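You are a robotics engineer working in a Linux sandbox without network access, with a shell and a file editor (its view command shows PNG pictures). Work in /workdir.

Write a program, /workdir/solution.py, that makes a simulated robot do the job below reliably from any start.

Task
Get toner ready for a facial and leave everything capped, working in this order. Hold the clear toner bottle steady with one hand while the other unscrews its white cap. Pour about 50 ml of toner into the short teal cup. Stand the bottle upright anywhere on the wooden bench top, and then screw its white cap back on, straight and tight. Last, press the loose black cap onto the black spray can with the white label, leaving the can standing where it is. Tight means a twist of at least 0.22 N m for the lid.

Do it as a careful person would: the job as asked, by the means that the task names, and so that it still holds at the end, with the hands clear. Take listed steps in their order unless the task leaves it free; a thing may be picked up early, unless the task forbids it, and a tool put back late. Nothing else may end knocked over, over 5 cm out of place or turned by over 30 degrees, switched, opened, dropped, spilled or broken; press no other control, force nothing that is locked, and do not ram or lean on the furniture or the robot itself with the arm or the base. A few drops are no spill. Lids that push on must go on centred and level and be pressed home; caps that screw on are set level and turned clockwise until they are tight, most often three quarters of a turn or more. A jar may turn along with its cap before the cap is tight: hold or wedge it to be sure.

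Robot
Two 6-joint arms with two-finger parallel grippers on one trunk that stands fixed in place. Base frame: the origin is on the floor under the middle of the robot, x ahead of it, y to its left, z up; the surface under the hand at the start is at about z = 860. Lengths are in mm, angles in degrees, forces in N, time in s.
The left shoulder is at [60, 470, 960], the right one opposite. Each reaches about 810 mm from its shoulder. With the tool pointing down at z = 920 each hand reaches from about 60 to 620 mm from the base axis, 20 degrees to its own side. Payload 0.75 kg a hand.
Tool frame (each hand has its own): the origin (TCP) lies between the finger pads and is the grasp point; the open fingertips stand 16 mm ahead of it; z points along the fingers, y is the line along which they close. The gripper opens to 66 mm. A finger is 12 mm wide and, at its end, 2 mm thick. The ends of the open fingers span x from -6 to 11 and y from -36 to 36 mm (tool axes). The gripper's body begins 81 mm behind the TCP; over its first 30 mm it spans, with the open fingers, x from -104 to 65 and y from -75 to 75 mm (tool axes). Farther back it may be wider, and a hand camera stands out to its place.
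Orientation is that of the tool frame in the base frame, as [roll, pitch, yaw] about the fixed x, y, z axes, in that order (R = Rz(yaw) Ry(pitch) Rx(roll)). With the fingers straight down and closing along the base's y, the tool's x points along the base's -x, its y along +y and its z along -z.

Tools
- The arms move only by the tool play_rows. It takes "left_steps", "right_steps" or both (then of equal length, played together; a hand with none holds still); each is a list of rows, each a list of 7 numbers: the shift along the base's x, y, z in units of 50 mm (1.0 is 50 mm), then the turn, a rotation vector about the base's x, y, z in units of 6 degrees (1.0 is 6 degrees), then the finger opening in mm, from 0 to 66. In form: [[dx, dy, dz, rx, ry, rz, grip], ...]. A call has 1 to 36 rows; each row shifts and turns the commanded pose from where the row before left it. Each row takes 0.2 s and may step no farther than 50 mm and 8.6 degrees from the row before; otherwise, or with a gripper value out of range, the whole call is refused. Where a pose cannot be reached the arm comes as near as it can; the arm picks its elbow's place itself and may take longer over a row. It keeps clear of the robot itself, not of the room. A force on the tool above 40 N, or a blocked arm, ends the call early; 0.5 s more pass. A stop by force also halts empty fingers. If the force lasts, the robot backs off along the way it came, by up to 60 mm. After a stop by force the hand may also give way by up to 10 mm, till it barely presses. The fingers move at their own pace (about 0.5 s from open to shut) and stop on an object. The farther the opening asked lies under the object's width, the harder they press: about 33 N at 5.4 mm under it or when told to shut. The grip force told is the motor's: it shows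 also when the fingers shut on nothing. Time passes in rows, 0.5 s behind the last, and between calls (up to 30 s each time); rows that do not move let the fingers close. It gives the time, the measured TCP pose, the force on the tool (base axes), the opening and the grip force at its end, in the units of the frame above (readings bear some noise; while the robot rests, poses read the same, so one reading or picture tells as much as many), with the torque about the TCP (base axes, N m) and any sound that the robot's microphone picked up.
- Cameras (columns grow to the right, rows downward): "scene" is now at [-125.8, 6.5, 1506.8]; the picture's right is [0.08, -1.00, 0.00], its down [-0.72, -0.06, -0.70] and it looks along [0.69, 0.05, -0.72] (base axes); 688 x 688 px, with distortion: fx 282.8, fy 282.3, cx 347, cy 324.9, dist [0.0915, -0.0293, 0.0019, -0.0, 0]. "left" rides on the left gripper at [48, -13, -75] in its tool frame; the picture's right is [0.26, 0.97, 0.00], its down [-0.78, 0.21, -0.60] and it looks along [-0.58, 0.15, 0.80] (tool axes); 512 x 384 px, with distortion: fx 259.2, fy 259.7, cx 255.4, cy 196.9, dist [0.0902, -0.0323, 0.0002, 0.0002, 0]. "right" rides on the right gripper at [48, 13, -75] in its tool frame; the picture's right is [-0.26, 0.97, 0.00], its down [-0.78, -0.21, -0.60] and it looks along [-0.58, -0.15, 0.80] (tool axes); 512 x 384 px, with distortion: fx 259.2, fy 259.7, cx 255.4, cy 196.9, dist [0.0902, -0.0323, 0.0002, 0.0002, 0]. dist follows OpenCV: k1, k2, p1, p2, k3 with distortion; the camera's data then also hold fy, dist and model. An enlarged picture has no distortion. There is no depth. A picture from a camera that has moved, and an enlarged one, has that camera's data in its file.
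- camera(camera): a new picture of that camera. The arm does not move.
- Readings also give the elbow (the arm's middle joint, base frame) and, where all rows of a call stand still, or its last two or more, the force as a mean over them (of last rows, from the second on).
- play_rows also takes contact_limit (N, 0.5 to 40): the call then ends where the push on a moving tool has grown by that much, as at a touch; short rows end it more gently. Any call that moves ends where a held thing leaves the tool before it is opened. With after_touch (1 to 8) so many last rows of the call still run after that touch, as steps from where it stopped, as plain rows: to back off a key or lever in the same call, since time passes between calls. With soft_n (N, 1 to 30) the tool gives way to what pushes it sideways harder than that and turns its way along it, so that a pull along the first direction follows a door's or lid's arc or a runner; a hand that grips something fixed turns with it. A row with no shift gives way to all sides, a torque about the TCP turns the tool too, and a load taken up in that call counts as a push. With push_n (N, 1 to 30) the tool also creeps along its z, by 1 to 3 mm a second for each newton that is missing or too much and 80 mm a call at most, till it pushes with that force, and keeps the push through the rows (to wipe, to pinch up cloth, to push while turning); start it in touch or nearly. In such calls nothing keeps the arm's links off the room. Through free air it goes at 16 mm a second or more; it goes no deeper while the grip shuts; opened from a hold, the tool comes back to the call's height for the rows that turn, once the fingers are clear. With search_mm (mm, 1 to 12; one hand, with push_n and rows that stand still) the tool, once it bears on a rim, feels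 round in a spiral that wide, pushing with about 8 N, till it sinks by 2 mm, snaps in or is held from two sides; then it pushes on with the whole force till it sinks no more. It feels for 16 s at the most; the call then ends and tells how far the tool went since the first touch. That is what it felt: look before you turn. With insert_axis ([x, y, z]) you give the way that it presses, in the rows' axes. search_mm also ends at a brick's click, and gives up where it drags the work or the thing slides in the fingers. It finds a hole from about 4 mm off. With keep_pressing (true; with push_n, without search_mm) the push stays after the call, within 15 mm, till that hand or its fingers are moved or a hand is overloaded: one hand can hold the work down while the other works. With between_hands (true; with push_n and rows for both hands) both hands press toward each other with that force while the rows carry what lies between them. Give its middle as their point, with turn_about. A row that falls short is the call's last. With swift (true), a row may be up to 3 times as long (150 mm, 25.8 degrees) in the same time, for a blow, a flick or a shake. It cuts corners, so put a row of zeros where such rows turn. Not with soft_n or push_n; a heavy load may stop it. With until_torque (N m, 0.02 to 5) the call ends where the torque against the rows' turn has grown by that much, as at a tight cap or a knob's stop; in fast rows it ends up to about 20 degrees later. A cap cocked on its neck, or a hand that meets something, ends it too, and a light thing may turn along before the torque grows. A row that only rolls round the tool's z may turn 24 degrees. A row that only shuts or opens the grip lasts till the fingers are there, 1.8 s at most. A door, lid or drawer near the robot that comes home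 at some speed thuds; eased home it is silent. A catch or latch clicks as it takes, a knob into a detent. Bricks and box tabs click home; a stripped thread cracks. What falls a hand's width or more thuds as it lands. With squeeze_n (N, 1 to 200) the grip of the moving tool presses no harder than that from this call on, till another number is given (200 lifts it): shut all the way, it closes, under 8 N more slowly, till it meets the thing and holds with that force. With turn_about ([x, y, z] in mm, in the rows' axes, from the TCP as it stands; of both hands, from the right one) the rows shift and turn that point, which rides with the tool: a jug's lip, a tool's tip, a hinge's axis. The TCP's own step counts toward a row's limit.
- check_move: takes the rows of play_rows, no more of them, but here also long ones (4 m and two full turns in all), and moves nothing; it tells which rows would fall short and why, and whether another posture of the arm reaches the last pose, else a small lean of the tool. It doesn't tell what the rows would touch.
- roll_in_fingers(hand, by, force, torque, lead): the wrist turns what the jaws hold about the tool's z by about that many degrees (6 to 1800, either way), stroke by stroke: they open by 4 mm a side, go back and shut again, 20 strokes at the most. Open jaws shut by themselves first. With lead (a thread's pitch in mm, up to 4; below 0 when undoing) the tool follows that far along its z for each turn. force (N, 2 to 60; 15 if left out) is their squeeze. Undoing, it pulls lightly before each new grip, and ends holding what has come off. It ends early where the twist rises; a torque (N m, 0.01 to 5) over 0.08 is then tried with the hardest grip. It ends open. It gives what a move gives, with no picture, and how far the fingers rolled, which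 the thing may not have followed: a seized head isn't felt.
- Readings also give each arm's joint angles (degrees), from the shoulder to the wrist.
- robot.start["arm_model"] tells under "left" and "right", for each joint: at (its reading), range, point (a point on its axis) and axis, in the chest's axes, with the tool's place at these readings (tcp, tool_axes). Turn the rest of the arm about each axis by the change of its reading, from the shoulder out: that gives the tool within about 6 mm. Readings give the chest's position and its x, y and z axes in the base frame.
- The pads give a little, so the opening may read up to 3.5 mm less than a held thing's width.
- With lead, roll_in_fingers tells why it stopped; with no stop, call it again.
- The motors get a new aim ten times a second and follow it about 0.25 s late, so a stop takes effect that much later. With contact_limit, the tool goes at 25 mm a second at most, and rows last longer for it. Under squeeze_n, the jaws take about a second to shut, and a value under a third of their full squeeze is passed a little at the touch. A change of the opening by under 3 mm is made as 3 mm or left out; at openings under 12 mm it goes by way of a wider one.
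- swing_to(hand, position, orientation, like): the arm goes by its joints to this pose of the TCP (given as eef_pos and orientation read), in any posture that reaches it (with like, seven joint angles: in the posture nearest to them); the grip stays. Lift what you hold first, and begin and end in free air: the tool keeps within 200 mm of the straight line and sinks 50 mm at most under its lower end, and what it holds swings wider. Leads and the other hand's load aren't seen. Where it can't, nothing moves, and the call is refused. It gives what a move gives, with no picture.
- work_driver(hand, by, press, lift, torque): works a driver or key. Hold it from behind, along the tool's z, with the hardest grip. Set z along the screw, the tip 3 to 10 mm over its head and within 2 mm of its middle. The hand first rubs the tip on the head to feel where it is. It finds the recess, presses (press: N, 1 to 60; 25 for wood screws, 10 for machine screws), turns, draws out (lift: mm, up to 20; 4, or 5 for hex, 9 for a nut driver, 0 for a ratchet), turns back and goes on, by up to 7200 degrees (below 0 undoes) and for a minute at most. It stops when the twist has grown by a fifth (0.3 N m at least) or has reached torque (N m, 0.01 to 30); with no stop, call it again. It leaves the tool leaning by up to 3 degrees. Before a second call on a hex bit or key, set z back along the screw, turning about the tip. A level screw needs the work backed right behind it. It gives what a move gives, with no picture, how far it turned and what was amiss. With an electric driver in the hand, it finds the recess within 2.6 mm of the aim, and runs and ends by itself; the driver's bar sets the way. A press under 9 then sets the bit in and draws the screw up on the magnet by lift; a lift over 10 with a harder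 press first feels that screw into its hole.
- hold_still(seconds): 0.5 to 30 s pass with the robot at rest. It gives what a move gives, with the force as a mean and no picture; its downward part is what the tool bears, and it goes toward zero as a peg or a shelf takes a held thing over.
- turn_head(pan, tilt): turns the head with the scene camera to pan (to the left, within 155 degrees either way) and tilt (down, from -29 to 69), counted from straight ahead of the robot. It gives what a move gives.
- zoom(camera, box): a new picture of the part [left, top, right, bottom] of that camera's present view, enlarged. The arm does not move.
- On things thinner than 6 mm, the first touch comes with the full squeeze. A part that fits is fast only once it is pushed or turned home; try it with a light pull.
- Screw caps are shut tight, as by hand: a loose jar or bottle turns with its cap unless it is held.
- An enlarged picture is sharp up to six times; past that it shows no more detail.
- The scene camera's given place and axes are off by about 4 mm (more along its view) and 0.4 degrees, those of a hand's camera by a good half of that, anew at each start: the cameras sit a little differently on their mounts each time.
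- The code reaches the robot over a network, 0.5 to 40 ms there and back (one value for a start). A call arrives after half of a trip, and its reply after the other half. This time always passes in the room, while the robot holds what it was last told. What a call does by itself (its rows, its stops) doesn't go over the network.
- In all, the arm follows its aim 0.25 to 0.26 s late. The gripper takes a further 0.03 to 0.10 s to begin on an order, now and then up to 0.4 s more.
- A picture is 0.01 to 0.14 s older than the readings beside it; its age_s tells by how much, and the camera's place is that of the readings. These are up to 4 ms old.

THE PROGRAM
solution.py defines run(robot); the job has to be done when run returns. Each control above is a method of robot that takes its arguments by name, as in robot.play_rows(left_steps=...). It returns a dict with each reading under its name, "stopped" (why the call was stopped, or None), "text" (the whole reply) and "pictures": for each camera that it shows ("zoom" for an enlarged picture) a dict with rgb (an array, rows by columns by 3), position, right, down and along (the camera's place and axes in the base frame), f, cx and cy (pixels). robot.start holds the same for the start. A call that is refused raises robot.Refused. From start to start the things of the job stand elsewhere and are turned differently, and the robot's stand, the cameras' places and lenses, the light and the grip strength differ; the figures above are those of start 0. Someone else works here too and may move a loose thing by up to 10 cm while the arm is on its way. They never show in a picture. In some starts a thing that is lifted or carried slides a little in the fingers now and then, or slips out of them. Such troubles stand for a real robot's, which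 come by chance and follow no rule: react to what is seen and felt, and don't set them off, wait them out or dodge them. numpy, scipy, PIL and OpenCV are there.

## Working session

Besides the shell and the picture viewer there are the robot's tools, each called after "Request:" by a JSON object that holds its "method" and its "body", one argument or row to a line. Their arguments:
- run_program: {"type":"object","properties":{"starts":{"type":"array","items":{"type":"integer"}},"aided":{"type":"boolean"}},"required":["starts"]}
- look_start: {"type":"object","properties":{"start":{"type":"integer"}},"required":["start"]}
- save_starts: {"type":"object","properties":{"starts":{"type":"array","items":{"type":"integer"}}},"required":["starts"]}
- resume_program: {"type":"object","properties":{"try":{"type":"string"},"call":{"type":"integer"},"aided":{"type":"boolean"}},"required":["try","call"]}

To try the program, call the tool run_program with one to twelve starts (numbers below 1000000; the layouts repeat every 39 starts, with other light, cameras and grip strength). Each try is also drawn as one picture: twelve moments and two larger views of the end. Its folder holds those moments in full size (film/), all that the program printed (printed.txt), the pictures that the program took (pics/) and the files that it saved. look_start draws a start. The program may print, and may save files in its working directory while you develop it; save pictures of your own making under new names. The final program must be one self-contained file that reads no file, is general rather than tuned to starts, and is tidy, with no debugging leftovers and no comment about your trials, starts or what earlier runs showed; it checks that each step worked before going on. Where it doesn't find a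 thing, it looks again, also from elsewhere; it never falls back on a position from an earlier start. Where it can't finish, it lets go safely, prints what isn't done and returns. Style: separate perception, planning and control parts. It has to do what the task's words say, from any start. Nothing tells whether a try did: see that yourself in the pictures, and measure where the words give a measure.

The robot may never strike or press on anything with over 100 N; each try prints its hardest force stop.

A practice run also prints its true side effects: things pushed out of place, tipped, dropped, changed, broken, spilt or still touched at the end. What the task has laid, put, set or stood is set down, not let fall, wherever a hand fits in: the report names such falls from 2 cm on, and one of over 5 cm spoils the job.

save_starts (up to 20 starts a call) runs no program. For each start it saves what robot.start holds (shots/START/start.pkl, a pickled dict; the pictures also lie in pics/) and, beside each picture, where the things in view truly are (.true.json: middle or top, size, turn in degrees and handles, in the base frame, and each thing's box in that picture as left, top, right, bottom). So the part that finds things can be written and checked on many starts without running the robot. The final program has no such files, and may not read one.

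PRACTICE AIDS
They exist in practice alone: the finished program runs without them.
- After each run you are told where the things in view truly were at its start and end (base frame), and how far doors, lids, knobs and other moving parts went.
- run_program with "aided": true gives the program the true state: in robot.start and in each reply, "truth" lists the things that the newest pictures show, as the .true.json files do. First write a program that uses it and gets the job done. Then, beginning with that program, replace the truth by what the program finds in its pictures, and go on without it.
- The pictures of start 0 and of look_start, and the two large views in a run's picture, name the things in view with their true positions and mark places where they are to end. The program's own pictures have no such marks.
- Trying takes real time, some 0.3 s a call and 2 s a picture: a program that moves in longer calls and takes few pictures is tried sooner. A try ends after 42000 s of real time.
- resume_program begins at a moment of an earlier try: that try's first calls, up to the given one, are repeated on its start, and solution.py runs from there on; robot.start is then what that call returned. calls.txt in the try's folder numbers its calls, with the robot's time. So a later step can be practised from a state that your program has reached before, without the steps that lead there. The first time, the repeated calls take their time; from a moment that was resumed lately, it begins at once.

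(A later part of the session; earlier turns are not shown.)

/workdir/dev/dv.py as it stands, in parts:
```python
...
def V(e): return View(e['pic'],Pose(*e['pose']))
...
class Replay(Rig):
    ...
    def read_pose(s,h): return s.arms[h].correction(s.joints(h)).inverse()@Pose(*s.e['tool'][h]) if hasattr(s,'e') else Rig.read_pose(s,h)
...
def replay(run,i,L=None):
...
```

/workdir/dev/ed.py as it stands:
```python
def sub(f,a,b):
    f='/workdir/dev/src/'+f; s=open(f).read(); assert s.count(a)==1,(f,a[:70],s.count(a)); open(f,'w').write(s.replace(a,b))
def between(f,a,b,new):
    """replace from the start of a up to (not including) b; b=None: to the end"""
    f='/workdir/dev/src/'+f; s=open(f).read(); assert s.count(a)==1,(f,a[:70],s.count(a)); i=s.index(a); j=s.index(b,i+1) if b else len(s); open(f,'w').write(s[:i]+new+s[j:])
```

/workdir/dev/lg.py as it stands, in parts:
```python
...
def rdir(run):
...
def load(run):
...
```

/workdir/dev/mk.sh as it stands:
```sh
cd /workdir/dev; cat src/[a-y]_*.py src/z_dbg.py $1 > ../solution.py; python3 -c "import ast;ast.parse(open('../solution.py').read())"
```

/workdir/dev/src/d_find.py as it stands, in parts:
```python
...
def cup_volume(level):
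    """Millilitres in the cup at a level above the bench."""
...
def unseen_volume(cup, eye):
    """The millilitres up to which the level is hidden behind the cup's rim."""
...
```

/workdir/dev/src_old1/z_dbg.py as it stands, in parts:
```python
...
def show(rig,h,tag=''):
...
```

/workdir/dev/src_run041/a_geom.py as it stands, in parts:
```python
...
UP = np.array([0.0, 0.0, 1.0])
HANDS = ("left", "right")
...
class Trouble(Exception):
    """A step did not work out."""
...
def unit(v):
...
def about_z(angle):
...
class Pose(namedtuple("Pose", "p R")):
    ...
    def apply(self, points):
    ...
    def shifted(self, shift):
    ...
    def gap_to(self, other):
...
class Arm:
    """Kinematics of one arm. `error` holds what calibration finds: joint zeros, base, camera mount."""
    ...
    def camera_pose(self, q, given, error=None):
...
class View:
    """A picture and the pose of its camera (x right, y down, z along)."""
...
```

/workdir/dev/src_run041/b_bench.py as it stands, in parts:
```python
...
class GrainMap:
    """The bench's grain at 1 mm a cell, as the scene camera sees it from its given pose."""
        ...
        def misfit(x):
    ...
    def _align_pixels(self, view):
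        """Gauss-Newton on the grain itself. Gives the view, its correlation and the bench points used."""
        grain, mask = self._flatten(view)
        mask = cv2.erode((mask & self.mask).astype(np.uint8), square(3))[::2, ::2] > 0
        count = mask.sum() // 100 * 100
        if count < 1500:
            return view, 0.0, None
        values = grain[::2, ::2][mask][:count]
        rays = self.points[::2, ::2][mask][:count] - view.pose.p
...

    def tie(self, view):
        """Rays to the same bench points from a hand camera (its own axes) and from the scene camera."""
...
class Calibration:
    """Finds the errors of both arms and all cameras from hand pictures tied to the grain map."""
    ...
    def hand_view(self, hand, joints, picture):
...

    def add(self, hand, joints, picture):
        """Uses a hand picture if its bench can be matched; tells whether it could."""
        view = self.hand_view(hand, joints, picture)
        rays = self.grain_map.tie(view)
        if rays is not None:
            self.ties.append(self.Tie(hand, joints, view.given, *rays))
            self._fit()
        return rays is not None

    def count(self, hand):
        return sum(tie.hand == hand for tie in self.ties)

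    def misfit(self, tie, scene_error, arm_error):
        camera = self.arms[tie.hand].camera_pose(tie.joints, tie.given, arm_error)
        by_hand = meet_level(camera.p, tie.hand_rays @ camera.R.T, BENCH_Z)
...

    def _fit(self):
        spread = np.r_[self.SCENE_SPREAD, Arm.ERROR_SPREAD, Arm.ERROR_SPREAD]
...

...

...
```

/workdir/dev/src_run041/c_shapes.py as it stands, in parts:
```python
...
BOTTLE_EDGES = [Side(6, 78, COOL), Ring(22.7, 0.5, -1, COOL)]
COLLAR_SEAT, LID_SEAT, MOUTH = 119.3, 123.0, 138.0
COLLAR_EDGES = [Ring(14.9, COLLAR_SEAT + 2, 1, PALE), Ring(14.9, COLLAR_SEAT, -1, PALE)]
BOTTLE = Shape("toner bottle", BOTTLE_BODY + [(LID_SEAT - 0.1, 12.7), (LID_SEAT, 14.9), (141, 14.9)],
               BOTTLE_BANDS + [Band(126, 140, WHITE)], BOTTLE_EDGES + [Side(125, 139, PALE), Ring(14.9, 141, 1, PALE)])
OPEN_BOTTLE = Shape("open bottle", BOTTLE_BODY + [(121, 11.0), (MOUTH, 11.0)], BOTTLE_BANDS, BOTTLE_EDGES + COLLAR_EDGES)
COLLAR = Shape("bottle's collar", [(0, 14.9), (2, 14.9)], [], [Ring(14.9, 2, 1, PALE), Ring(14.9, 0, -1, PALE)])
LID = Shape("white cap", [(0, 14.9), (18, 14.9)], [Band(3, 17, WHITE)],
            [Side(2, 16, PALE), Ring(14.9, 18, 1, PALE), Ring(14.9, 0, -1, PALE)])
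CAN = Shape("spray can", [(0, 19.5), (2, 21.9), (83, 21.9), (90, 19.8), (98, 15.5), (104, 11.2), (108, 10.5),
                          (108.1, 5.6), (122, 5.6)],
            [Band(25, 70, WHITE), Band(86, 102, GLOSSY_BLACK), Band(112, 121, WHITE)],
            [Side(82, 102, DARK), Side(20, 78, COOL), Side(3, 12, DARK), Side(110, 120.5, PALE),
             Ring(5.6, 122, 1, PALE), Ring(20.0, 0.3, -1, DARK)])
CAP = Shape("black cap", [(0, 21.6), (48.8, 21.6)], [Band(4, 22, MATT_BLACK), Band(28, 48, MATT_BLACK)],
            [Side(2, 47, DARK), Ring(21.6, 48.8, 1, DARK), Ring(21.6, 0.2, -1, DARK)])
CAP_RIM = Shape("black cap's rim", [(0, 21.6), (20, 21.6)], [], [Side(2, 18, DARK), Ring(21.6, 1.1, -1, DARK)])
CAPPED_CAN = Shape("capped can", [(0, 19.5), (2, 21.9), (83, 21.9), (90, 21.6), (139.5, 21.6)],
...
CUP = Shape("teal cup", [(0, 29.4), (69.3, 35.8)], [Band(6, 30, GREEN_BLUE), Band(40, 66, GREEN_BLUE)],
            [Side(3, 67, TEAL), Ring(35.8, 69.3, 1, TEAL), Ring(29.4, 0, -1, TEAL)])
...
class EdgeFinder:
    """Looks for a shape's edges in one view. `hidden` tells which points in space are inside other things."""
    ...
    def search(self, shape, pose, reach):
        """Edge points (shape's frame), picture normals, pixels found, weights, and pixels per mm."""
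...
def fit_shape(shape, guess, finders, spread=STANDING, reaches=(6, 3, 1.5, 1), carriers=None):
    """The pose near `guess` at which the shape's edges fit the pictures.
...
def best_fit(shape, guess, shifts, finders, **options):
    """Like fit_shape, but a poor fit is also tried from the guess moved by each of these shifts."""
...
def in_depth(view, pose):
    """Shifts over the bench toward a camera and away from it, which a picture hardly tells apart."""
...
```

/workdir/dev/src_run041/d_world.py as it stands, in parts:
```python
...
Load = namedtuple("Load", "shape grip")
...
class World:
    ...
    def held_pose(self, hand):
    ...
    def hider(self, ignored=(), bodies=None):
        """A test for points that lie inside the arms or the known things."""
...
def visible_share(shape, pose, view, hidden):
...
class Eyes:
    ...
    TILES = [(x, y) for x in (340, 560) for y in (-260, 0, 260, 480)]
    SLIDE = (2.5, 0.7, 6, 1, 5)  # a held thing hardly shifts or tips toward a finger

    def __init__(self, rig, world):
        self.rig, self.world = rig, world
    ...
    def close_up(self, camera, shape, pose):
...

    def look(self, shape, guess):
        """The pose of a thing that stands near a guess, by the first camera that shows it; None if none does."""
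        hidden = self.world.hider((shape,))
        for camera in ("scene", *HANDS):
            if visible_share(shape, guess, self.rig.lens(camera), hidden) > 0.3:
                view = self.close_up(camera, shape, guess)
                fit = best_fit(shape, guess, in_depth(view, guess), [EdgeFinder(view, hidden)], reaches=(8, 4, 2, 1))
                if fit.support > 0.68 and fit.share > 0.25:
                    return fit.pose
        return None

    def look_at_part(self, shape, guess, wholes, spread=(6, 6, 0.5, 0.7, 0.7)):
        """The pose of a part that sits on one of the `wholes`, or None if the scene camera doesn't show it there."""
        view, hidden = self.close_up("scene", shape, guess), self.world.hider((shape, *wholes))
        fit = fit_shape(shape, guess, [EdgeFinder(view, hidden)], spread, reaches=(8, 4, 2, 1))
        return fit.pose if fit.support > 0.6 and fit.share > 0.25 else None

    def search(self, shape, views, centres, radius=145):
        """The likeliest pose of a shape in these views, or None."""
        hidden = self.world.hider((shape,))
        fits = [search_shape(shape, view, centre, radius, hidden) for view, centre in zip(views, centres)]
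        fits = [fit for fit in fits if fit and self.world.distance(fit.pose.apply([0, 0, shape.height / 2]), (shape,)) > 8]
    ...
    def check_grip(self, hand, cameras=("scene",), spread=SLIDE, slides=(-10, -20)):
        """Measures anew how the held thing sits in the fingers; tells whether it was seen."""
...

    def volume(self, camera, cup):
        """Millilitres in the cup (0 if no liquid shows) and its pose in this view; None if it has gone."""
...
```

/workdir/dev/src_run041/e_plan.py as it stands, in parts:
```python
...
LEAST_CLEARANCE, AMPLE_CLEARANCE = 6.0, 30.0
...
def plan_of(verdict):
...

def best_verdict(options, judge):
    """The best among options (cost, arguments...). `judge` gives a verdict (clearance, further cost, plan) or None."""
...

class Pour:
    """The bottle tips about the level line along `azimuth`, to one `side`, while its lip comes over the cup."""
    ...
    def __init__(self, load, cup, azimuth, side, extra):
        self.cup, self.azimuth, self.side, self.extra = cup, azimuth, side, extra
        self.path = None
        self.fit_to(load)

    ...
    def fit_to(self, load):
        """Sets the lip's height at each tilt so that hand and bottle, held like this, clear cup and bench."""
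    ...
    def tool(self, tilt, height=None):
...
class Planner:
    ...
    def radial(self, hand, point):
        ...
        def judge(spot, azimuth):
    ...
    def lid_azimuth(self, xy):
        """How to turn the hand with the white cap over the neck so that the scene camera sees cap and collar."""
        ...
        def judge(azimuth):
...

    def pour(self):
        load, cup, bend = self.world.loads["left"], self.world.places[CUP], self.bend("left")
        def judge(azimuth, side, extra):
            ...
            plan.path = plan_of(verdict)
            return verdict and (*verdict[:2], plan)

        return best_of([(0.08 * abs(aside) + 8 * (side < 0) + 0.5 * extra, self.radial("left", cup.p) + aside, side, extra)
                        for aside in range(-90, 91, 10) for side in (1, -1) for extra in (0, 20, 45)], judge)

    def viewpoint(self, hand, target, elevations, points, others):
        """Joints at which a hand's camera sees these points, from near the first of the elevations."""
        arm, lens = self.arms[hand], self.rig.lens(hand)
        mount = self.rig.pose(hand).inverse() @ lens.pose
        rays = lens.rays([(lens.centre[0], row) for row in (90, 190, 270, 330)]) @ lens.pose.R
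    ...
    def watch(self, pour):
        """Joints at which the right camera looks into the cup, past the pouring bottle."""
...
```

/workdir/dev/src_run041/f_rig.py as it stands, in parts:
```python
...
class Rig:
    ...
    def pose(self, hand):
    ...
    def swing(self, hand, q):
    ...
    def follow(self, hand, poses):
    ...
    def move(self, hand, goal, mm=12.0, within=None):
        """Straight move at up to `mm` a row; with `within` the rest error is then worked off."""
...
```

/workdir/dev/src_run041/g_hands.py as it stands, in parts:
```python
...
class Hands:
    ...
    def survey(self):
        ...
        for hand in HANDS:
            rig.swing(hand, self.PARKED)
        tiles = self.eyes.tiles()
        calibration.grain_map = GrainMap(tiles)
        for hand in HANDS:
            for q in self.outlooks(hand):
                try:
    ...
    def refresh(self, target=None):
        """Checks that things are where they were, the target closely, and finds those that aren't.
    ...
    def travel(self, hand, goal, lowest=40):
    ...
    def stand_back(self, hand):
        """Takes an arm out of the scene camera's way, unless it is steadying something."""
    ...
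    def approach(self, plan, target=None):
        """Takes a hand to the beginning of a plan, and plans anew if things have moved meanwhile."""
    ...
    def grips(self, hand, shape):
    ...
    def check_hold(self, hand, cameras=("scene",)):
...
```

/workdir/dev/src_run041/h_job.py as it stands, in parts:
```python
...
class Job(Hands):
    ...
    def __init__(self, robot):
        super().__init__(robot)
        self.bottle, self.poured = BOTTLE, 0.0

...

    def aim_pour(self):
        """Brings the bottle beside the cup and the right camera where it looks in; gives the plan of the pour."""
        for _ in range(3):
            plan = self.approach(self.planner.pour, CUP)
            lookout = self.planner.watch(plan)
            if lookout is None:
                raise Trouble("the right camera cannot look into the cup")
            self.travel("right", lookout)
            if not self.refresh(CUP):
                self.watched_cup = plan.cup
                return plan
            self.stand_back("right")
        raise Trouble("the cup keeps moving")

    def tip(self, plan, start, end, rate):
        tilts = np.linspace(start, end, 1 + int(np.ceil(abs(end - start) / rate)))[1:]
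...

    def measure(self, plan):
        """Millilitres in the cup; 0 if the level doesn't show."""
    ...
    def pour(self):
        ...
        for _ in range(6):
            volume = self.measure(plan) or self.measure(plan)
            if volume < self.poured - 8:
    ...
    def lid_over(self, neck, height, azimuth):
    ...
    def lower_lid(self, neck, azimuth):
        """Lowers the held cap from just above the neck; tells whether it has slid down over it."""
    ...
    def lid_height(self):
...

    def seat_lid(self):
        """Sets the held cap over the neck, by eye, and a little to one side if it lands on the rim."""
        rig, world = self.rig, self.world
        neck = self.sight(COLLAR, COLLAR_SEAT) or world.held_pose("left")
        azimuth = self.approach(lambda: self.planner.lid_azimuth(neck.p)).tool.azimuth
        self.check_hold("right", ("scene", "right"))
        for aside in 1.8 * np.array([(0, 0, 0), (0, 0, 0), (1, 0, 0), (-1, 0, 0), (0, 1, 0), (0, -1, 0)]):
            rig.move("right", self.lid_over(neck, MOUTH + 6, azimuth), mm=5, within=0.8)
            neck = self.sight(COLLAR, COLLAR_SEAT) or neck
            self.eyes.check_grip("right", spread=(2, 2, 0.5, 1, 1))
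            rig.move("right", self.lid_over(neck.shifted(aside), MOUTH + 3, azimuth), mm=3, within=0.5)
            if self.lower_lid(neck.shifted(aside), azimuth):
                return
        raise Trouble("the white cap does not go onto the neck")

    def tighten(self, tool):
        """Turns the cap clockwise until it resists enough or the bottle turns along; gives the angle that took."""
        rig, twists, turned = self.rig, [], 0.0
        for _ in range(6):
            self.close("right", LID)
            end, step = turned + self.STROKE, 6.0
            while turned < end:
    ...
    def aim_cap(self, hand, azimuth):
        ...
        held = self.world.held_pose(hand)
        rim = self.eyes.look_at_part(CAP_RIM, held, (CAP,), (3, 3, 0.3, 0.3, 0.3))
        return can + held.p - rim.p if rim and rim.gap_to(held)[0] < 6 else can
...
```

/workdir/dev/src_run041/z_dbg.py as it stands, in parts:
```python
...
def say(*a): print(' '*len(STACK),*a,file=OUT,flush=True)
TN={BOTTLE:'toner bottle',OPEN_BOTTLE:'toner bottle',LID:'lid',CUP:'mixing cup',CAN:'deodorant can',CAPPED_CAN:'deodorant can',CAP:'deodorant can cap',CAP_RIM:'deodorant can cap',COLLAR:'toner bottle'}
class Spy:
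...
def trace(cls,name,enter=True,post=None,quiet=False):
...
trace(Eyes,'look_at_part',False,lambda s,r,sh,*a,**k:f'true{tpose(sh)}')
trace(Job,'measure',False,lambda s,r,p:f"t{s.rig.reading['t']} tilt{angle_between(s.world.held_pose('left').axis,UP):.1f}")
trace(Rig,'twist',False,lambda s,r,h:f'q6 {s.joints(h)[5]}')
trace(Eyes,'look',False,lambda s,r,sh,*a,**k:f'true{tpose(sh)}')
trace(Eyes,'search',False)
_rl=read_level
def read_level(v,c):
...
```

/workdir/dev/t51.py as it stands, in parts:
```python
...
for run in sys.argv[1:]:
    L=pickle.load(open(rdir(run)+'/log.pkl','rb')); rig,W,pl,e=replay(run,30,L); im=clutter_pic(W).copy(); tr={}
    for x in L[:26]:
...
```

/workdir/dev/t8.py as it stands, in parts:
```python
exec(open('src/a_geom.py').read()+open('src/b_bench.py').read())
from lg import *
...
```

```bash
cd /workdir/dev; cat > t52.py <<'E'
from dv import *
import sys,time
for run in sys.argv[1:]:
    L=load(run); d=pickle.load(open(rdir(run)+'/cal.pkl','rb')); arms={h:Arm(d['start'],h) for h in HANDS}; C=Calibration(arms)
    C.grain_map=GrainMap([View(e['pic']) for e in L[:8]]); info=[]
    G=C.grain_map; ap=G._align_pixels; last=[None]
    def spy(v):
        r=ap(v); last[0]=(r[1],None if r[2] is None else len(r[2]),None if r[2] is None else np.sqrt(np.linalg.eigvalsh(np.cov(r[2][:,:2].T))).round()); return r
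    G._align_pixels=spy
    for e in L[8:]:
        if e['cam'] not in HANDS: break
        last[0]=None; ok=C.add(e['cam'],e['q'][e['cam']],e['pic']); info.append((e['cam'],ok,last[0]))
    if hasattr(C,'weed'): C.weed()
    ms=[C.misfit(t,C.scene_error,arms[t.hand].error).std() for t in C.ties]
    print(run,np.round(ms,1).tolist())
    if len(sys.argv)<4:
        for x in info[8:]: print('   ',x)
    print('   right',arms['right'].error.round(1).tolist(),'scene',C.scene_error.round(1).tolist())
E
python3 t52.py 41:22 41:17
```

```text
41:22 [0.5, 0.7, 0.6, 0.4, 0.7, 0.5, 0.6, 0.6, 0.9, 3.5, 4.2, 1.7, 2.8, 2.1, 2.9, 1.8]
    ('left', True, (np.float64(0.917172872788885), 19700, array([ 86., 111.])))
    ('right', True, (np.float64(0.7230380172715611), 2500, array([20., 42.])))
    ('right', True, (np.float64(0.913442134096047), 5400, array([30., 67.])))
    ('right', True, (np.float64(0.946678990717998), 11800, array([57., 86.])))
    ('right', True, (np.float64(0.9020258427159259), 24100, array([ 95., 135.])))
    ('right', True, (np.float64(0.8794244798488793), 22200, array([ 92., 111.])))
    ('right', True, (np.float64(0.8754727204945341), 29900, array([111., 123.])))
    ('right', False, (np.float64(0.11244577543285135), 10100, array([67., 99.])))
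    ('right', False, None)
    ('right', True, (np.float64(0.8612677587984656), 28000, array([ 96., 116.])))
   right [-0.6, 1.7, -2.1, -0.2, 1.2, 1.6, -1.6, 4.5, -7.6, 0.3, -0.4, -0.0, -3.7, 4.3, -2.7, 0.3, 0.4, 0.6] scene [6.9, -9.6, 3.1, 0.3, 0.5, 1.0]
41:17 [0.4, 0.3, 0.2, 0.3, 0.3, 0.2, 0.2, 0.3, 0.4, 2.1, 1.3, 0.5, 0.9, 0.5, 0.4, 0.4, 0.5, 0.6]
    ('left', True, (np.float64(0.8864197897226768), 20000, array([ 95., 104.])))
    ('right', True, (np.float64(0.8875309024085513), 2300, array([20., 38.])))
    ('right', True, (np.float64(0.951867389773618), 5400, array([29., 74.])))
    ('right', True, (np.float64(0.9588845894319581), 12000, array([64., 82.])))
    ('right', True, (np.float64(0.9174836601471046), 24800, array([ 89., 154.])))
    ('right', True, (np.float64(0.8684017514089992), 22700, array([104., 122.])))
    ('right', True, (np.float64(0.8664896570506002), 27500, array([108., 116.])))
    ('right', True, (np.float64(0.9293335205618172), 8600, array([ 60., 130.])))
    ('right', True, (np.float64(0.8802639301642481), 30700, array([ 90., 159.])))
    ('right', True, (np.float64(0.8540845042046551), 25700, array([ 95., 118.])))
   right [0.2, 0.0, 0.3, 1.0, -2.7, 1.9, -0.7, 1.8, 0.5, 0.2, 0.1, 0.0, -0.0, 3.2, -3.5, 0.2, 0.3, 0.2] scene [7.6, 1.6, 4.7, 0.2, 0.1, 0.3]
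```

```bash
cd /workdir/dev; python3 - <<'E'
from ed import *
sub('b_bench.py','if count < 1500:','if count < 3500:')
between('b_bench.py','    def add(self, hand, joints, picture):','    def count(self, hand):','''    def add(self, hand, joints, picture):
        """Uses a hand picture if its bench can be matched."""
        view = self.hand_view(hand, joints, picture)
        rays = self.grain_map.tie(view)
        if rays is not None:
            self._fit(self.ties + [self.Tie(hand, joints, view.given, *rays)])

    def weed(self):
        """Drops pictures that were matched to the wrong grain: those without which the others agree."""
        for _ in range(3):
            if any(self.misfit(tie, self.scene_error, self.arms[tie.hand].error).std() > 1.2 for tie in self.ties):
                self._fit(min([self.ties[:k] + self.ties[k + 1:] for k in range(len(self.ties))], key=self._fit))

''')
between('b_bench.py','    def _fit(self):',None,'''    def _fit(self, ties):
        """Adopts these ties and the errors that explain them best; gives what is left unexplained."""
        spread = np.r_[self.SCENE_SPREAD, Arm.ERROR_SPREAD, Arm.ERROR_SPREAD]
        parts = {"left": slice(6, 24), "right": slice(24, 42)}

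        def residuals(x):
            return np.concatenate([self.misfit(tie, x[:6], x[parts[tie.hand]]) / 1.5 for tie in ties] + [x / spread])

        fit = least_squares(residuals, np.r_[self.scene_error, self.arms["left"].error, self.arms["right"].error],
                            x_scale=spread, max_nfev=6)
        self.ties, self.scene_error = ties, fit.x[:6]
        for hand in HANDS:
            self.arms[hand].error = fit.x[parts[hand]]
        return fit.cost


''')
sub('g_hands.py','''            rig.swing(hand, self.PARKED)
            if calibration.count(hand) < 3:
                raise Trouble(f"the {hand} camera could not be matched to the bench")
''','''            rig.swing(hand, self.PARKED)
        calibration.weed()
        if min(map(calibration.count, HANDS)) < 3:
            raise Trouble("the hand cameras could not be matched to the bench")
''')
E
python3 t52.py 41:22 41:17 41:16 41:10 41:20; sed -i 's/if count < 3500:/if count < 1500:/' src/b_bench.py; time python3 t52.py 41:22 41:17 41:20;  sed -i 's/if count < 1500:/if count < 3500:/' src/b_bench.py
```

```text
41:22 [0.2, 0.1, 0.1, 0.1, 0.2, 0.2, 0.3, 0.2, 0.3, 0.2, 0.1, 0.1, 0.2, 0.2, 0.2, 0.2, 0.2]
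   right [0.8, 0.3, 0.2, -1.2, -1.4, 3.6, -0.8, -1.1, 1.4, -0.1, -0.2, 0.1, -0.9, -0.7, -1.3, -0.1, 0.1, 0.1] scene [-1.5, -2.1, 3.6, 0.1, -0.0, 0.8]
41:17 [0.3, 0.2, 0.1, 0.3, 0.3, 0.2, 0.2, 0.3, 0.2, 0.4, 0.2, 0.3, 0.1, 0.2, 0.4, 0.2, 0.3]
   right [0.2, -0.0, -0.0, 1.0, -2.8, 1.9, -0.6, 0.7, 0.8, -0.0, 0.1, 0.0, 1.2, 1.2, -2.6, -0.0, 0.1, 0.1] scene [6.3, 3.0, 4.2, 0.1, -0.1, 0.4]
41:16 [0.3, 0.3, 0.4, 0.3, 0.3, 0.4, 0.2, 0.2, 0.3, 0.3, 0.2, 0.2, 0.3, 0.2, 0.2, 0.2, 0.3]
   right [-0.3, 0.0, 0.2, -0.5, 0.5, -3.0, 0.1, -1.5, 1.0, -0.1, 0.1, -0.0, 2.2, -1.9, 4.1, -0.0, 0.1, 0.0] scene [2.7, -1.6, -2.9, 0.1, 0.2, -0.5]
41:10 [0.2, 0.2, 0.3, 0.2, 0.3, 0.2, 0.5, 0.2, 0.2, 0.4, 0.3, 0.2, 0.2, 0.3, 0.2, 0.2, 0.3]
   right [-0.3, -0.2, -0.1, -0.2, 0.4, -1.2, -0.2, 0.1, -0.6, 0.1, 0.4, -0.0, 0.8, 0.6, -1.3, -0.4, -0.1, -0.1] scene [2.2, 0.2, -0.5, -0.2, 0.2, 0.1]
41:20 [0.3, 0.4, 0.3, 0.3, 0.4, 0.3, 0.2, 0.2, 0.2, 1.2, 0.4, 0.2, 0.3, 0.3, 0.2, 0.1, 0.2, 0.2]
   right [-0.8, -0.1, 0.4, 2.3, 1.3, -1.1, 0.4, 0.9, 0.2, 0.2, 0.0, -0.1, 1.7, 0.8, -6.1, 0.1, -0.0, -0.0] scene [-5.0, 2.5, 1.8, 0.1, 0.1, 0.1]
41:22 [0.2, 0.1, 0.1, 0.1, 0.2, 0.2, 0.3, 0.2, 0.3, 0.2, 0.1, 0.2, 0.2, 0.1, 0.2]
   right [0.8, 0.3, 0.3, -1.2, -1.5, 3.6, -0.7, -1.3, 1.5, -0.2, -0.2, 0.1, -0.9, -0.6, -1.3, -0.0, 0.1, 0.1] scene [-1.7, -2.0, 3.7, 0.1, -0.0, 0.8]
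41:17 [0.3, 0.2, 0.1, 0.3, 0.3, 0.2, 0.2, 0.3, 0.2, 0.4, 0.2, 0.3, 0.1, 0.2, 0.4, 0.2, 0.3]
   right [0.2, -0.0, -0.0, 1.0, -2.8, 1.9, -0.6, 0.7, 0.7, -0.0, 0.1, 0.0, 1.2, 1.2, -2.6, -0.0, 0.1, 0.1] scene [6.3, 2.9, 4.1, 0.1, -0.1, 0.4]
41:20 [0.3, 0.4, 0.3, 0.3, 0.4, 0.3, 0.2, 0.2, 0.2, 1.2, 0.4, 0.2, 0.3, 0.3, 0.2, 0.1, 0.2, 0.2]
   right [-0.8, -0.1, 0.4, 2.3, 1.3, -1.1, 0.4, 0.9, 0.2, 0.2, 0.0, -0.1, 1.7, 0.8, -6.1, 0.1, -0.0, -0.0] scene [-5.0, 2.5, 1.8, 0.1, 0.1, 0.1]
real	1m2.769s
user	1m24.688s
sys	0m0.299s
```

```bash
cd /workdir/dev; python3 - <<'E'
from ed import *
sub('b_bench.py','.std() > 1.2 for','.std() > 0.9 for')
between('d_world.py','    def look(self, shape, guess):','    def search(self, shape, views','''    def look(self, shape, guess):
        """The pose of a thing that stands near a guess, by the first camera that shows it from above; None if none does."""
        hidden = self.world.hider((shape,))
        for camera in ("scene", *HANDS):
            lens = self.rig.lens(camera)
            sight = guess.apply([0, 0, shape.height]) - lens.pose.p
            if unit(sight)[2] < -0.35 and visible_share(shape, guess, lens, hidden) > 0.3:
                view = self.close_up(camera, shape, guess)
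                fit = best_fit(shape, guess, in_depth(view, guess), [EdgeFinder(view, hidden)], reaches=(8, 4, 2, 1))
                if fit.support > 0.68 and fit.share > 0.25:
                    aim_error = 0.0 if camera == "scene" else self.HAND_CAMERA_ERROR * np.linalg.norm(sight)
                    return fit.pose if fit.pose.gap_to(guess)[0] >= aim_error else guess
        return None

    def look_at_part(self, shape, guess, wholes, spread=(6, 6, 0.5, 0.7, 0.7), reaches=(8, 4, 2, 1)):
        """The pose of a part that sits on one of the `wholes`, or None if the scene camera doesn't show it there."""
        view, hidden = self.close_up("scene", shape, guess), self.world.hider((shape, *wholes))
        fit = fit_shape(shape, guess, [EdgeFinder(view, hidden)], spread, reaches)
        return fit.pose if fit.support > 0.6 and fit.share > 0.25 else None

''')
sub('d_world.py','''    SLIDE = (2.5, 0.7, 6, 1, 5)  # a held thing hardly shifts or tips toward a finger
''','''    SLIDE = (2.5, 0.7, 6, 1, 5)  # a held thing hardly shifts or tips toward a finger
    HAND_CAMERA_ERROR = 0.03  # radians; a smaller shift in a hand's picture is no sign that a thing has moved
''')
# planning
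between('e_plan.py','def best_verdict(options, judge):','class Pour:','''def best_verdict(options, judge, accept=bool):
    """The best among options (cost, arguments...). `judge` gives a verdict (clearance, further cost, plan) or None.

    `accept` is a costly further test, made only of plans that would be the best so far.
    """
    best, best_worth = None, -np.inf
    for cost, *arguments in sorted(options, key=lambda option: option[0]):
        if AMPLE_CLEARANCE - cost <= best_worth:
            break
        verdict = judge(*arguments)
        if verdict and verdict[0] >= LEAST_CLEARANCE:
            worth = min(verdict[0], AMPLE_CLEARANCE) - cost - verdict[1]
            if worth > best_worth and accept(verdict):
                best, best_worth = (verdict[0], cost + verdict[1], verdict[2]), worth
    return best


def best_of(options, judge, accept=bool):
    return plan_of(best_verdict(options, judge, accept))


''')
sub('e_plan.py','''        self.path = None
        self.fit_to(load)''','''        self.path, self.lookout = None, None  # the left arm's joints at each tilt, and those of the watching right arm
        self.fit_to(load)''')
sub('e_plan.py','''            return verdict and (*verdict[:2], plan)

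        return best_of([(0.08 * abs(aside) + 8 * (side < 0) + 0.5 * extra, self.radial("left", cup.p) + aside, side, extra)
                        for aside in range(-90, 91, 10) for side in (1, -1) for extra in (0, 20, 45)], judge)''','''            return verdict and (*verdict[:2], plan)

        def watched(verdict):
            plan = plan_of(verdict)
            plan.lookout = self.watch(plan)
            return plan.lookout is not None

        return best_of([(0.08 * abs(aside) + 12 * (side < 0) + 0.5 * extra, self.radial("left", cup.p) + aside, side, extra)
                        for aside in range(-90, 91, 10) for side in (1, -1) for extra in (0, 20, 45)], judge, watched)''')
# job
between('h_job.py','    def aim_pour(self):','    def tip(self','''    def aim_pour(self):
        """Brings the bottle beside the cup and the right camera where it looks in; gives the plan of the pour."""
        for _ in range(3):
            plan = self.approach(self.planner.pour, CUP)
            self.travel("right", plan.lookout)
            if not self.refresh(CUP):
                self.watched_cup = self.eyes.cup_in_view("right", plan.cup)
                if self.watched_cup:
                    return plan
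            self.stand_back("right")
        raise Trouble("the cup does not stay in view")

''')
between('h_job.py','    def measure(self, plan):','    def pour(self):','''    def measure(self):
        """Millilitres in the cup; 0 if the level doesn't show."""
        volume = self.eyes.volume("right", self.watched_cup)
        if volume is None:
            raise Trouble("the cup is no longer under the bottle")
        return volume

    def run_toner(self, plan, tilt):
        """Tips the bottle on from `tilt` for a slow stream, and upright as the cup gets its measure; gives the last tilt."""
        history, unseen = [], unseen_volume(self.watched_cup, self.rig.lens("right").pose.p)
        longest_step = np.clip((self.WANTED_ML - unseen) / 25, 0.3, 1.0)
        try:
            while tilt < Pour.TILTS[-1]:
                volume = self.measure()
                if volume > 0:
                    history.append((self.rig.reading["t"], volume))
                elif history and history[-1][1] > 20:
                    break
                flow = np.polyfit(*np.transpose(history[-3:]), 1)[0] if len(history) > 1 else 3.0 * (volume > self.poured + 2)
                missing = self.WANTED_ML - volume
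                if missing < 0.5 + 1.1 * flow:
                    break
                step = np.clip(0.35 * (np.clip(missing / 4, 1.2, 3.0) - flow), -1.0, longest_step)
                self.rig.follow("left", [plan.tool(tilt + step)])
                tilt += step
            return tilt
        finally:
            if self.grips("left", OPEN_BOTTLE):
                self.tip(plan, tilt, 50, 6)
                self.tip(plan, 50, 0, 4)

''')
sub('h_job.py','volume = self.measure(plan) or self.measure(plan)','volume = self.measure() or self.measure()')
sub('h_job.py','self.bottle, self.poured = BOTTLE, 0.0','self.bottle, self.poured, self.watched_cup = BOTTLE, 0.0, None')
between('d_world.py','    def volume(self, camera, cup):',None,'''    def cup_in_view(self, camera, cup):
        """The cup's pose as this camera sees it, or None if it isn't near this place."""
        view = self.close_up(camera, CUP, cup)
        fit = fit_shape(CUP, cup, [EdgeFinder(view, self.world.hider((CUP,)))], (10, 10, 3, 1, 1), reaches=(16, 8, 4, 2, 1))
        return fit.pose if fit.support > 0.5 and fit.pose.gap_to(cup)[0] < 25 else None

    def volume(self, camera, cup):
        """Millilitres in the cup (0 if no liquid shows); None if it has left the place where this camera saw it."""
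        view = self.close_up(camera, CUP, cup)
        fit = fit_shape(CUP, cup, [EdgeFinder(view, self.world.hider((CUP,)))], (8, 8, 3, 0.3, 0.3))
        if fit.support < 0.5 or fit.pose.gap_to(cup)[0] > 12:
            return None
        level, contrast = read_level(view, fit.pose)
        return cup_volume(level) if contrast > 0.38 else 0.0


''')
between('h_job.py','    def seat_lid(self):','    def tighten(self','''    def seat_lid(self):
        """Sets the held cap over the neck by eye. A landing on the rim tells the cap's height and how the arm drifts."""
        rig, world, drift = self.rig, self.world, np.zeros(3)
        neck = self.sight(COLLAR, COLLAR_SEAT) or world.held_pose("left")
        azimuth = self.approach(lambda: self.planner.lid_azimuth(neck.p)).tool.azimuth
        self.check_hold("right", ("scene", "right"))
        for aside in [0 * UP] * 3 + [about_z(bearing) @ [1.5, 0, 0] for bearing in (0, 120, 240, 60, 180, 300)]:
            rig.move("right", self.lid_over(neck, MOUTH + 6, azimuth), mm=5, within=0.8)
            neck = self.sight(COLLAR, COLLAR_SEAT) or neck
            self.eyes.check_grip("right", spread=(2, 2, 0.2, 1, 1))
            aim = neck.shifted(aside - drift)
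            rig.move("right", self.lid_over(aim, MOUTH + 3, azimuth), mm=3, within=0.5)
            if self.lower_lid(aim, azimuth):
                return
            drift = 0.7 * (world.held_pose("right").p - aim.p) * [1, 1, 0]
            if abs(self.lid_height() - MOUTH) < 3:
                grip = world.loads["right"].grip
                world.loads["right"] = Load(LID, grip.shifted((MOUTH - self.lid_height()) * grip.axis))
        raise Trouble("the white cap does not go onto the neck")

''')
sub('h_job.py','(3, 3, 0.3, 0.3, 0.3))','(3, 3, 0.3, 0.3, 0.3), reaches=(3.5, 2, 1))')
sub('c_shapes.py','119.3, 123.0, 138.0','119.0, 123.0, 138.0')
sub('z_dbg.py',"lambda s,r,p:f\"t{s.rig","lambda s,r:f\"t{s.rig")
sub('z_dbg.py',"trace(Eyes,'search',False)","trace(Eyes,'search',False)\ntrace(Eyes,'cup_in_view',False)")
E
cat > t53.py <<'E'
from dv import *
import sys,re
# rim look with old and new reaches
for d in sorted(glob.glob('/workdir/runs/041_*')+glob.glob('/workdir/runs/034_*')+glob.glob('/workdir/runs/033_*')):
    run=d.split('/')[-1].replace('_start',':'); L=pickle.load(open(d+'/log.pkl','rb'))
    for i,e in enumerate(L):
        if e['tag'].endswith('fit_cap/look_at_part'):
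            e['pic']['rgb']=cv2.imdecode(e['pic']['rgb'],1); rig,W,pl,e=replay(run,i,L); v=V(e); h='right' if W.loads['right'] else 'left'; held=W.held_pose(h); hid=W.hider((CAP_RIM,CAP))
            tr={t['name']:np.array(t['centre']) for t in e['truth'] if 'centre' in t}
            t=(tr['deodorant can cap']-tr['deodorant can']+W.places[CAN].p-held.p)[:2] if 'deodorant can cap' in tr and 'deodorant can' in tr else None
            o=''
            for R in ((8,4,2,1),(3.5,2,1)):
                f=fit_shape(CAP_RIM,held,[EdgeFinder(v,hid)],(3,3,.3,.3,.3),reaches=R); o+=' %s s%.2f sh%.2f |'%((f.pose.p-held.p)[:2].round(1),f.support,f.share)
            print(run,h,'true',None if t is None else t.round(1),o)
E
python3 t53.py
```

```text
033:12 left true [-0.9 -1.8]  [ 1.1 -1.8] s1.00 sh0.76 | [ 1.1 -1.8] s1.00 sh0.76 |
033:14 right true [-3.   0.9]  [-1.4  1. ] s0.91 sh0.53 | [-1.4  1. ] s0.91 sh0.53 |
033:15 left true [1.8 0.3]  [0. 0.] s0.00 sh0.00 | [0. 0.] s0.00 sh0.00 |
033:17 right true [-1.3  2.4]  [-0.3  2.5] s0.91 sh0.66 | [-0.3  2.5] s0.91 sh0.66 |
033:18 right true [-1.2  1.5]  [0.2 1.4] s0.86 sh0.49 | [0.2 1.4] s0.86 sh0.49 |
033:2 right true [-1.9  2.3]  [-0.9  1.7] s0.92 sh0.56 | [-0.9  1.7] s0.92 sh0.56 |
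033:6 left true [-1.7  0.1]  [-1.2  1.4] s0.86 sh0.53 | [-1.2  1.4] s0.86 sh0.53 |
033:7 right true [-1.3  0.4]  [-1.   0.2] s0.86 sh0.51 | [-1.   0.2] s0.87 sh0.51 |
034:1 right true [-0.3  1. ]  [1.  0.7] s1.00 sh0.73 | [1.  0.7] s1.00 sh0.73 |
034:11 right true [-3.5 -1. ]  [-0.5 -0.9] s0.88 sh0.47 | [-0.5 -0.9] s0.88 sh0.47 |
034:12 left true [-0.8 -2.4]  [-0.1 -2.1] s1.00 sh0.72 | [-0.1 -2.1] s1.00 sh0.72 |
034:2 right true [-1.4  0.4]  [-0.9  0.9] s0.91 sh0.85 | [-0.9  0.9] s0.91 sh0.85 |
034:3 right true [0.6 0.9]  [2.1 1.3] s1.00 sh0.78 | [2.1 1.3] s1.00 sh0.78 |
034:4 right true [-1.2  0.1]  [-1.2  0.3] s0.78 sh0.45 | [-1.2  0.3] s0.78 sh0.45 |
034:5 right true [-0.6  0.2]  [-0.8  0.1] s0.89 sh0.59 | [-0.8  0.1] s0.89 sh0.59 |
034:6 right true [-1.5 -1.3]  [-1.4 -0.6] s0.99 sh0.47 | [-1.4 -0.6] s0.99 sh0.47 |
034:7 right true [-1.5 -0.6]  [-1.3 -0.6] s0.94 sh0.58 | [-1.3 -0.6] s0.94 sh0.58 |
034:8 right true [-1.3  1.3]  [-0.5  0.5] s0.83 sh0.49 | [-0.5  0.5] s0.83 sh0.49 |
034:9 right true [-3.1 -1.6]  [-1.3 -1.1] s0.89 sh0.83 | [-1.3 -1.1] s0.89 sh0.83 |
041:10 right true [-1.3 -0.4]  [-0.6 -0. ] s0.83 sh0.48 | [-0.6 -0. ] s0.83 sh0.48 |
041:13 right true [-1.1  1. ]  [-0.5  1.8] s0.88 sh0.67 | [-0.5  1.8] s0.88 sh0.67 |
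041:15 right true [-1.2  0.6]  [-1.7  6.8] s0.72 sh0.62 | [-1.5 -0.1] s0.92 sh0.46 |
041:15 left true [0.4 0.4]  [0. 0.] s0.00 sh0.00 | [0. 0.] s0.00 sh0.00 |
041:16 right true [-2.2 -1.4]  [-1.7 -1.3] s1.00 sh0.54 | [-1.7 -1.3] s1.00 sh0.54 |
041:17 right true [-3.3 -0.3]  [-2.  0.] s0.86 sh0.64 | [-2.  0.] s0.86 sh0.64 |
041:18 right true [-0.8  1.5]  [-0.3  1.9] s0.93 sh0.86 | [-0.3  1.9] s0.93 sh0.86 |
041:19 left true [ 0.3 -0.9]  [1.5 0.3] s0.89 sh0.47 | [1.5 0.3] s0.89 sh0.47 |
041:20 right true [-0.8 -0.6]  [-1.2 -0.6] s0.90 sh0.64 | [-1.2 -0.6] s0.90 sh0.64 |
041:23 right true [-1.1  0.4]  [-0.8 -0.5] s0.89 sh0.53 | [-0.8 -0.5] s0.90 sh0.53 |
```

```bash
cd /workdir/dev; sed -i 's/Ring(21.6, 1.1, -1, DARK)/Ring(21.6, 1.6, -1, DARK)/' src/c_shapes.py; python3 - <<'E'
from dv import *
import time
for run,i in (('41:14',59),('41:21',69),('41:22',67),('41:23',60)):
    L=load(run); i=next(k for k,e in enumerate(L) if 'aim_pour' in e['tag']); rig,W,pl,e=replay(run,i,L); t=time.time(); p=pl.pour()
    cam=rig.arms['right'].camera_pose(p.lookout,rig.arms['right'].read_pose(p.lookout)@rig.mounts['right'])
    print(run,'az',round(p.azimuth),p.side,p.extra,p.lookout.round(),'unseen %.0f'%unseen_volume(p.cup,cam.p),'%.1fs'%(time.time()-t))
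L=load('41:22'); rig,W,pl,e=replay('41:22',72,L); v=V(e); f=fit_shape(CUP,W.places[CUP],[EdgeFinder(v,W.hider((CUP,)))],(10,10,3,1,1),reaches=(16,8,4,2,1)); print(f.pose.p-W.places[CUP].p,f.support)
E
sh mk.sh e0.py
```

```text
41:14 az -23 1 0 [ 54.  25.  61.  32.  27. 129.] unseen 0 0.3s
41:21 az -41 1 0 [ 69.  22.  58.  31.  30. 131.] unseen 0 0.6s
41:22 az -24 1 0 [ 66.  22.  64.  31.  25. 122.] unseen 0 0.3s
41:23 az 26 1 0 [ 30.  29.  57. 104.  59.  59.] unseen 45 2.8s
[13.17 -0.87 -6.18] 0.9426306899309552
```

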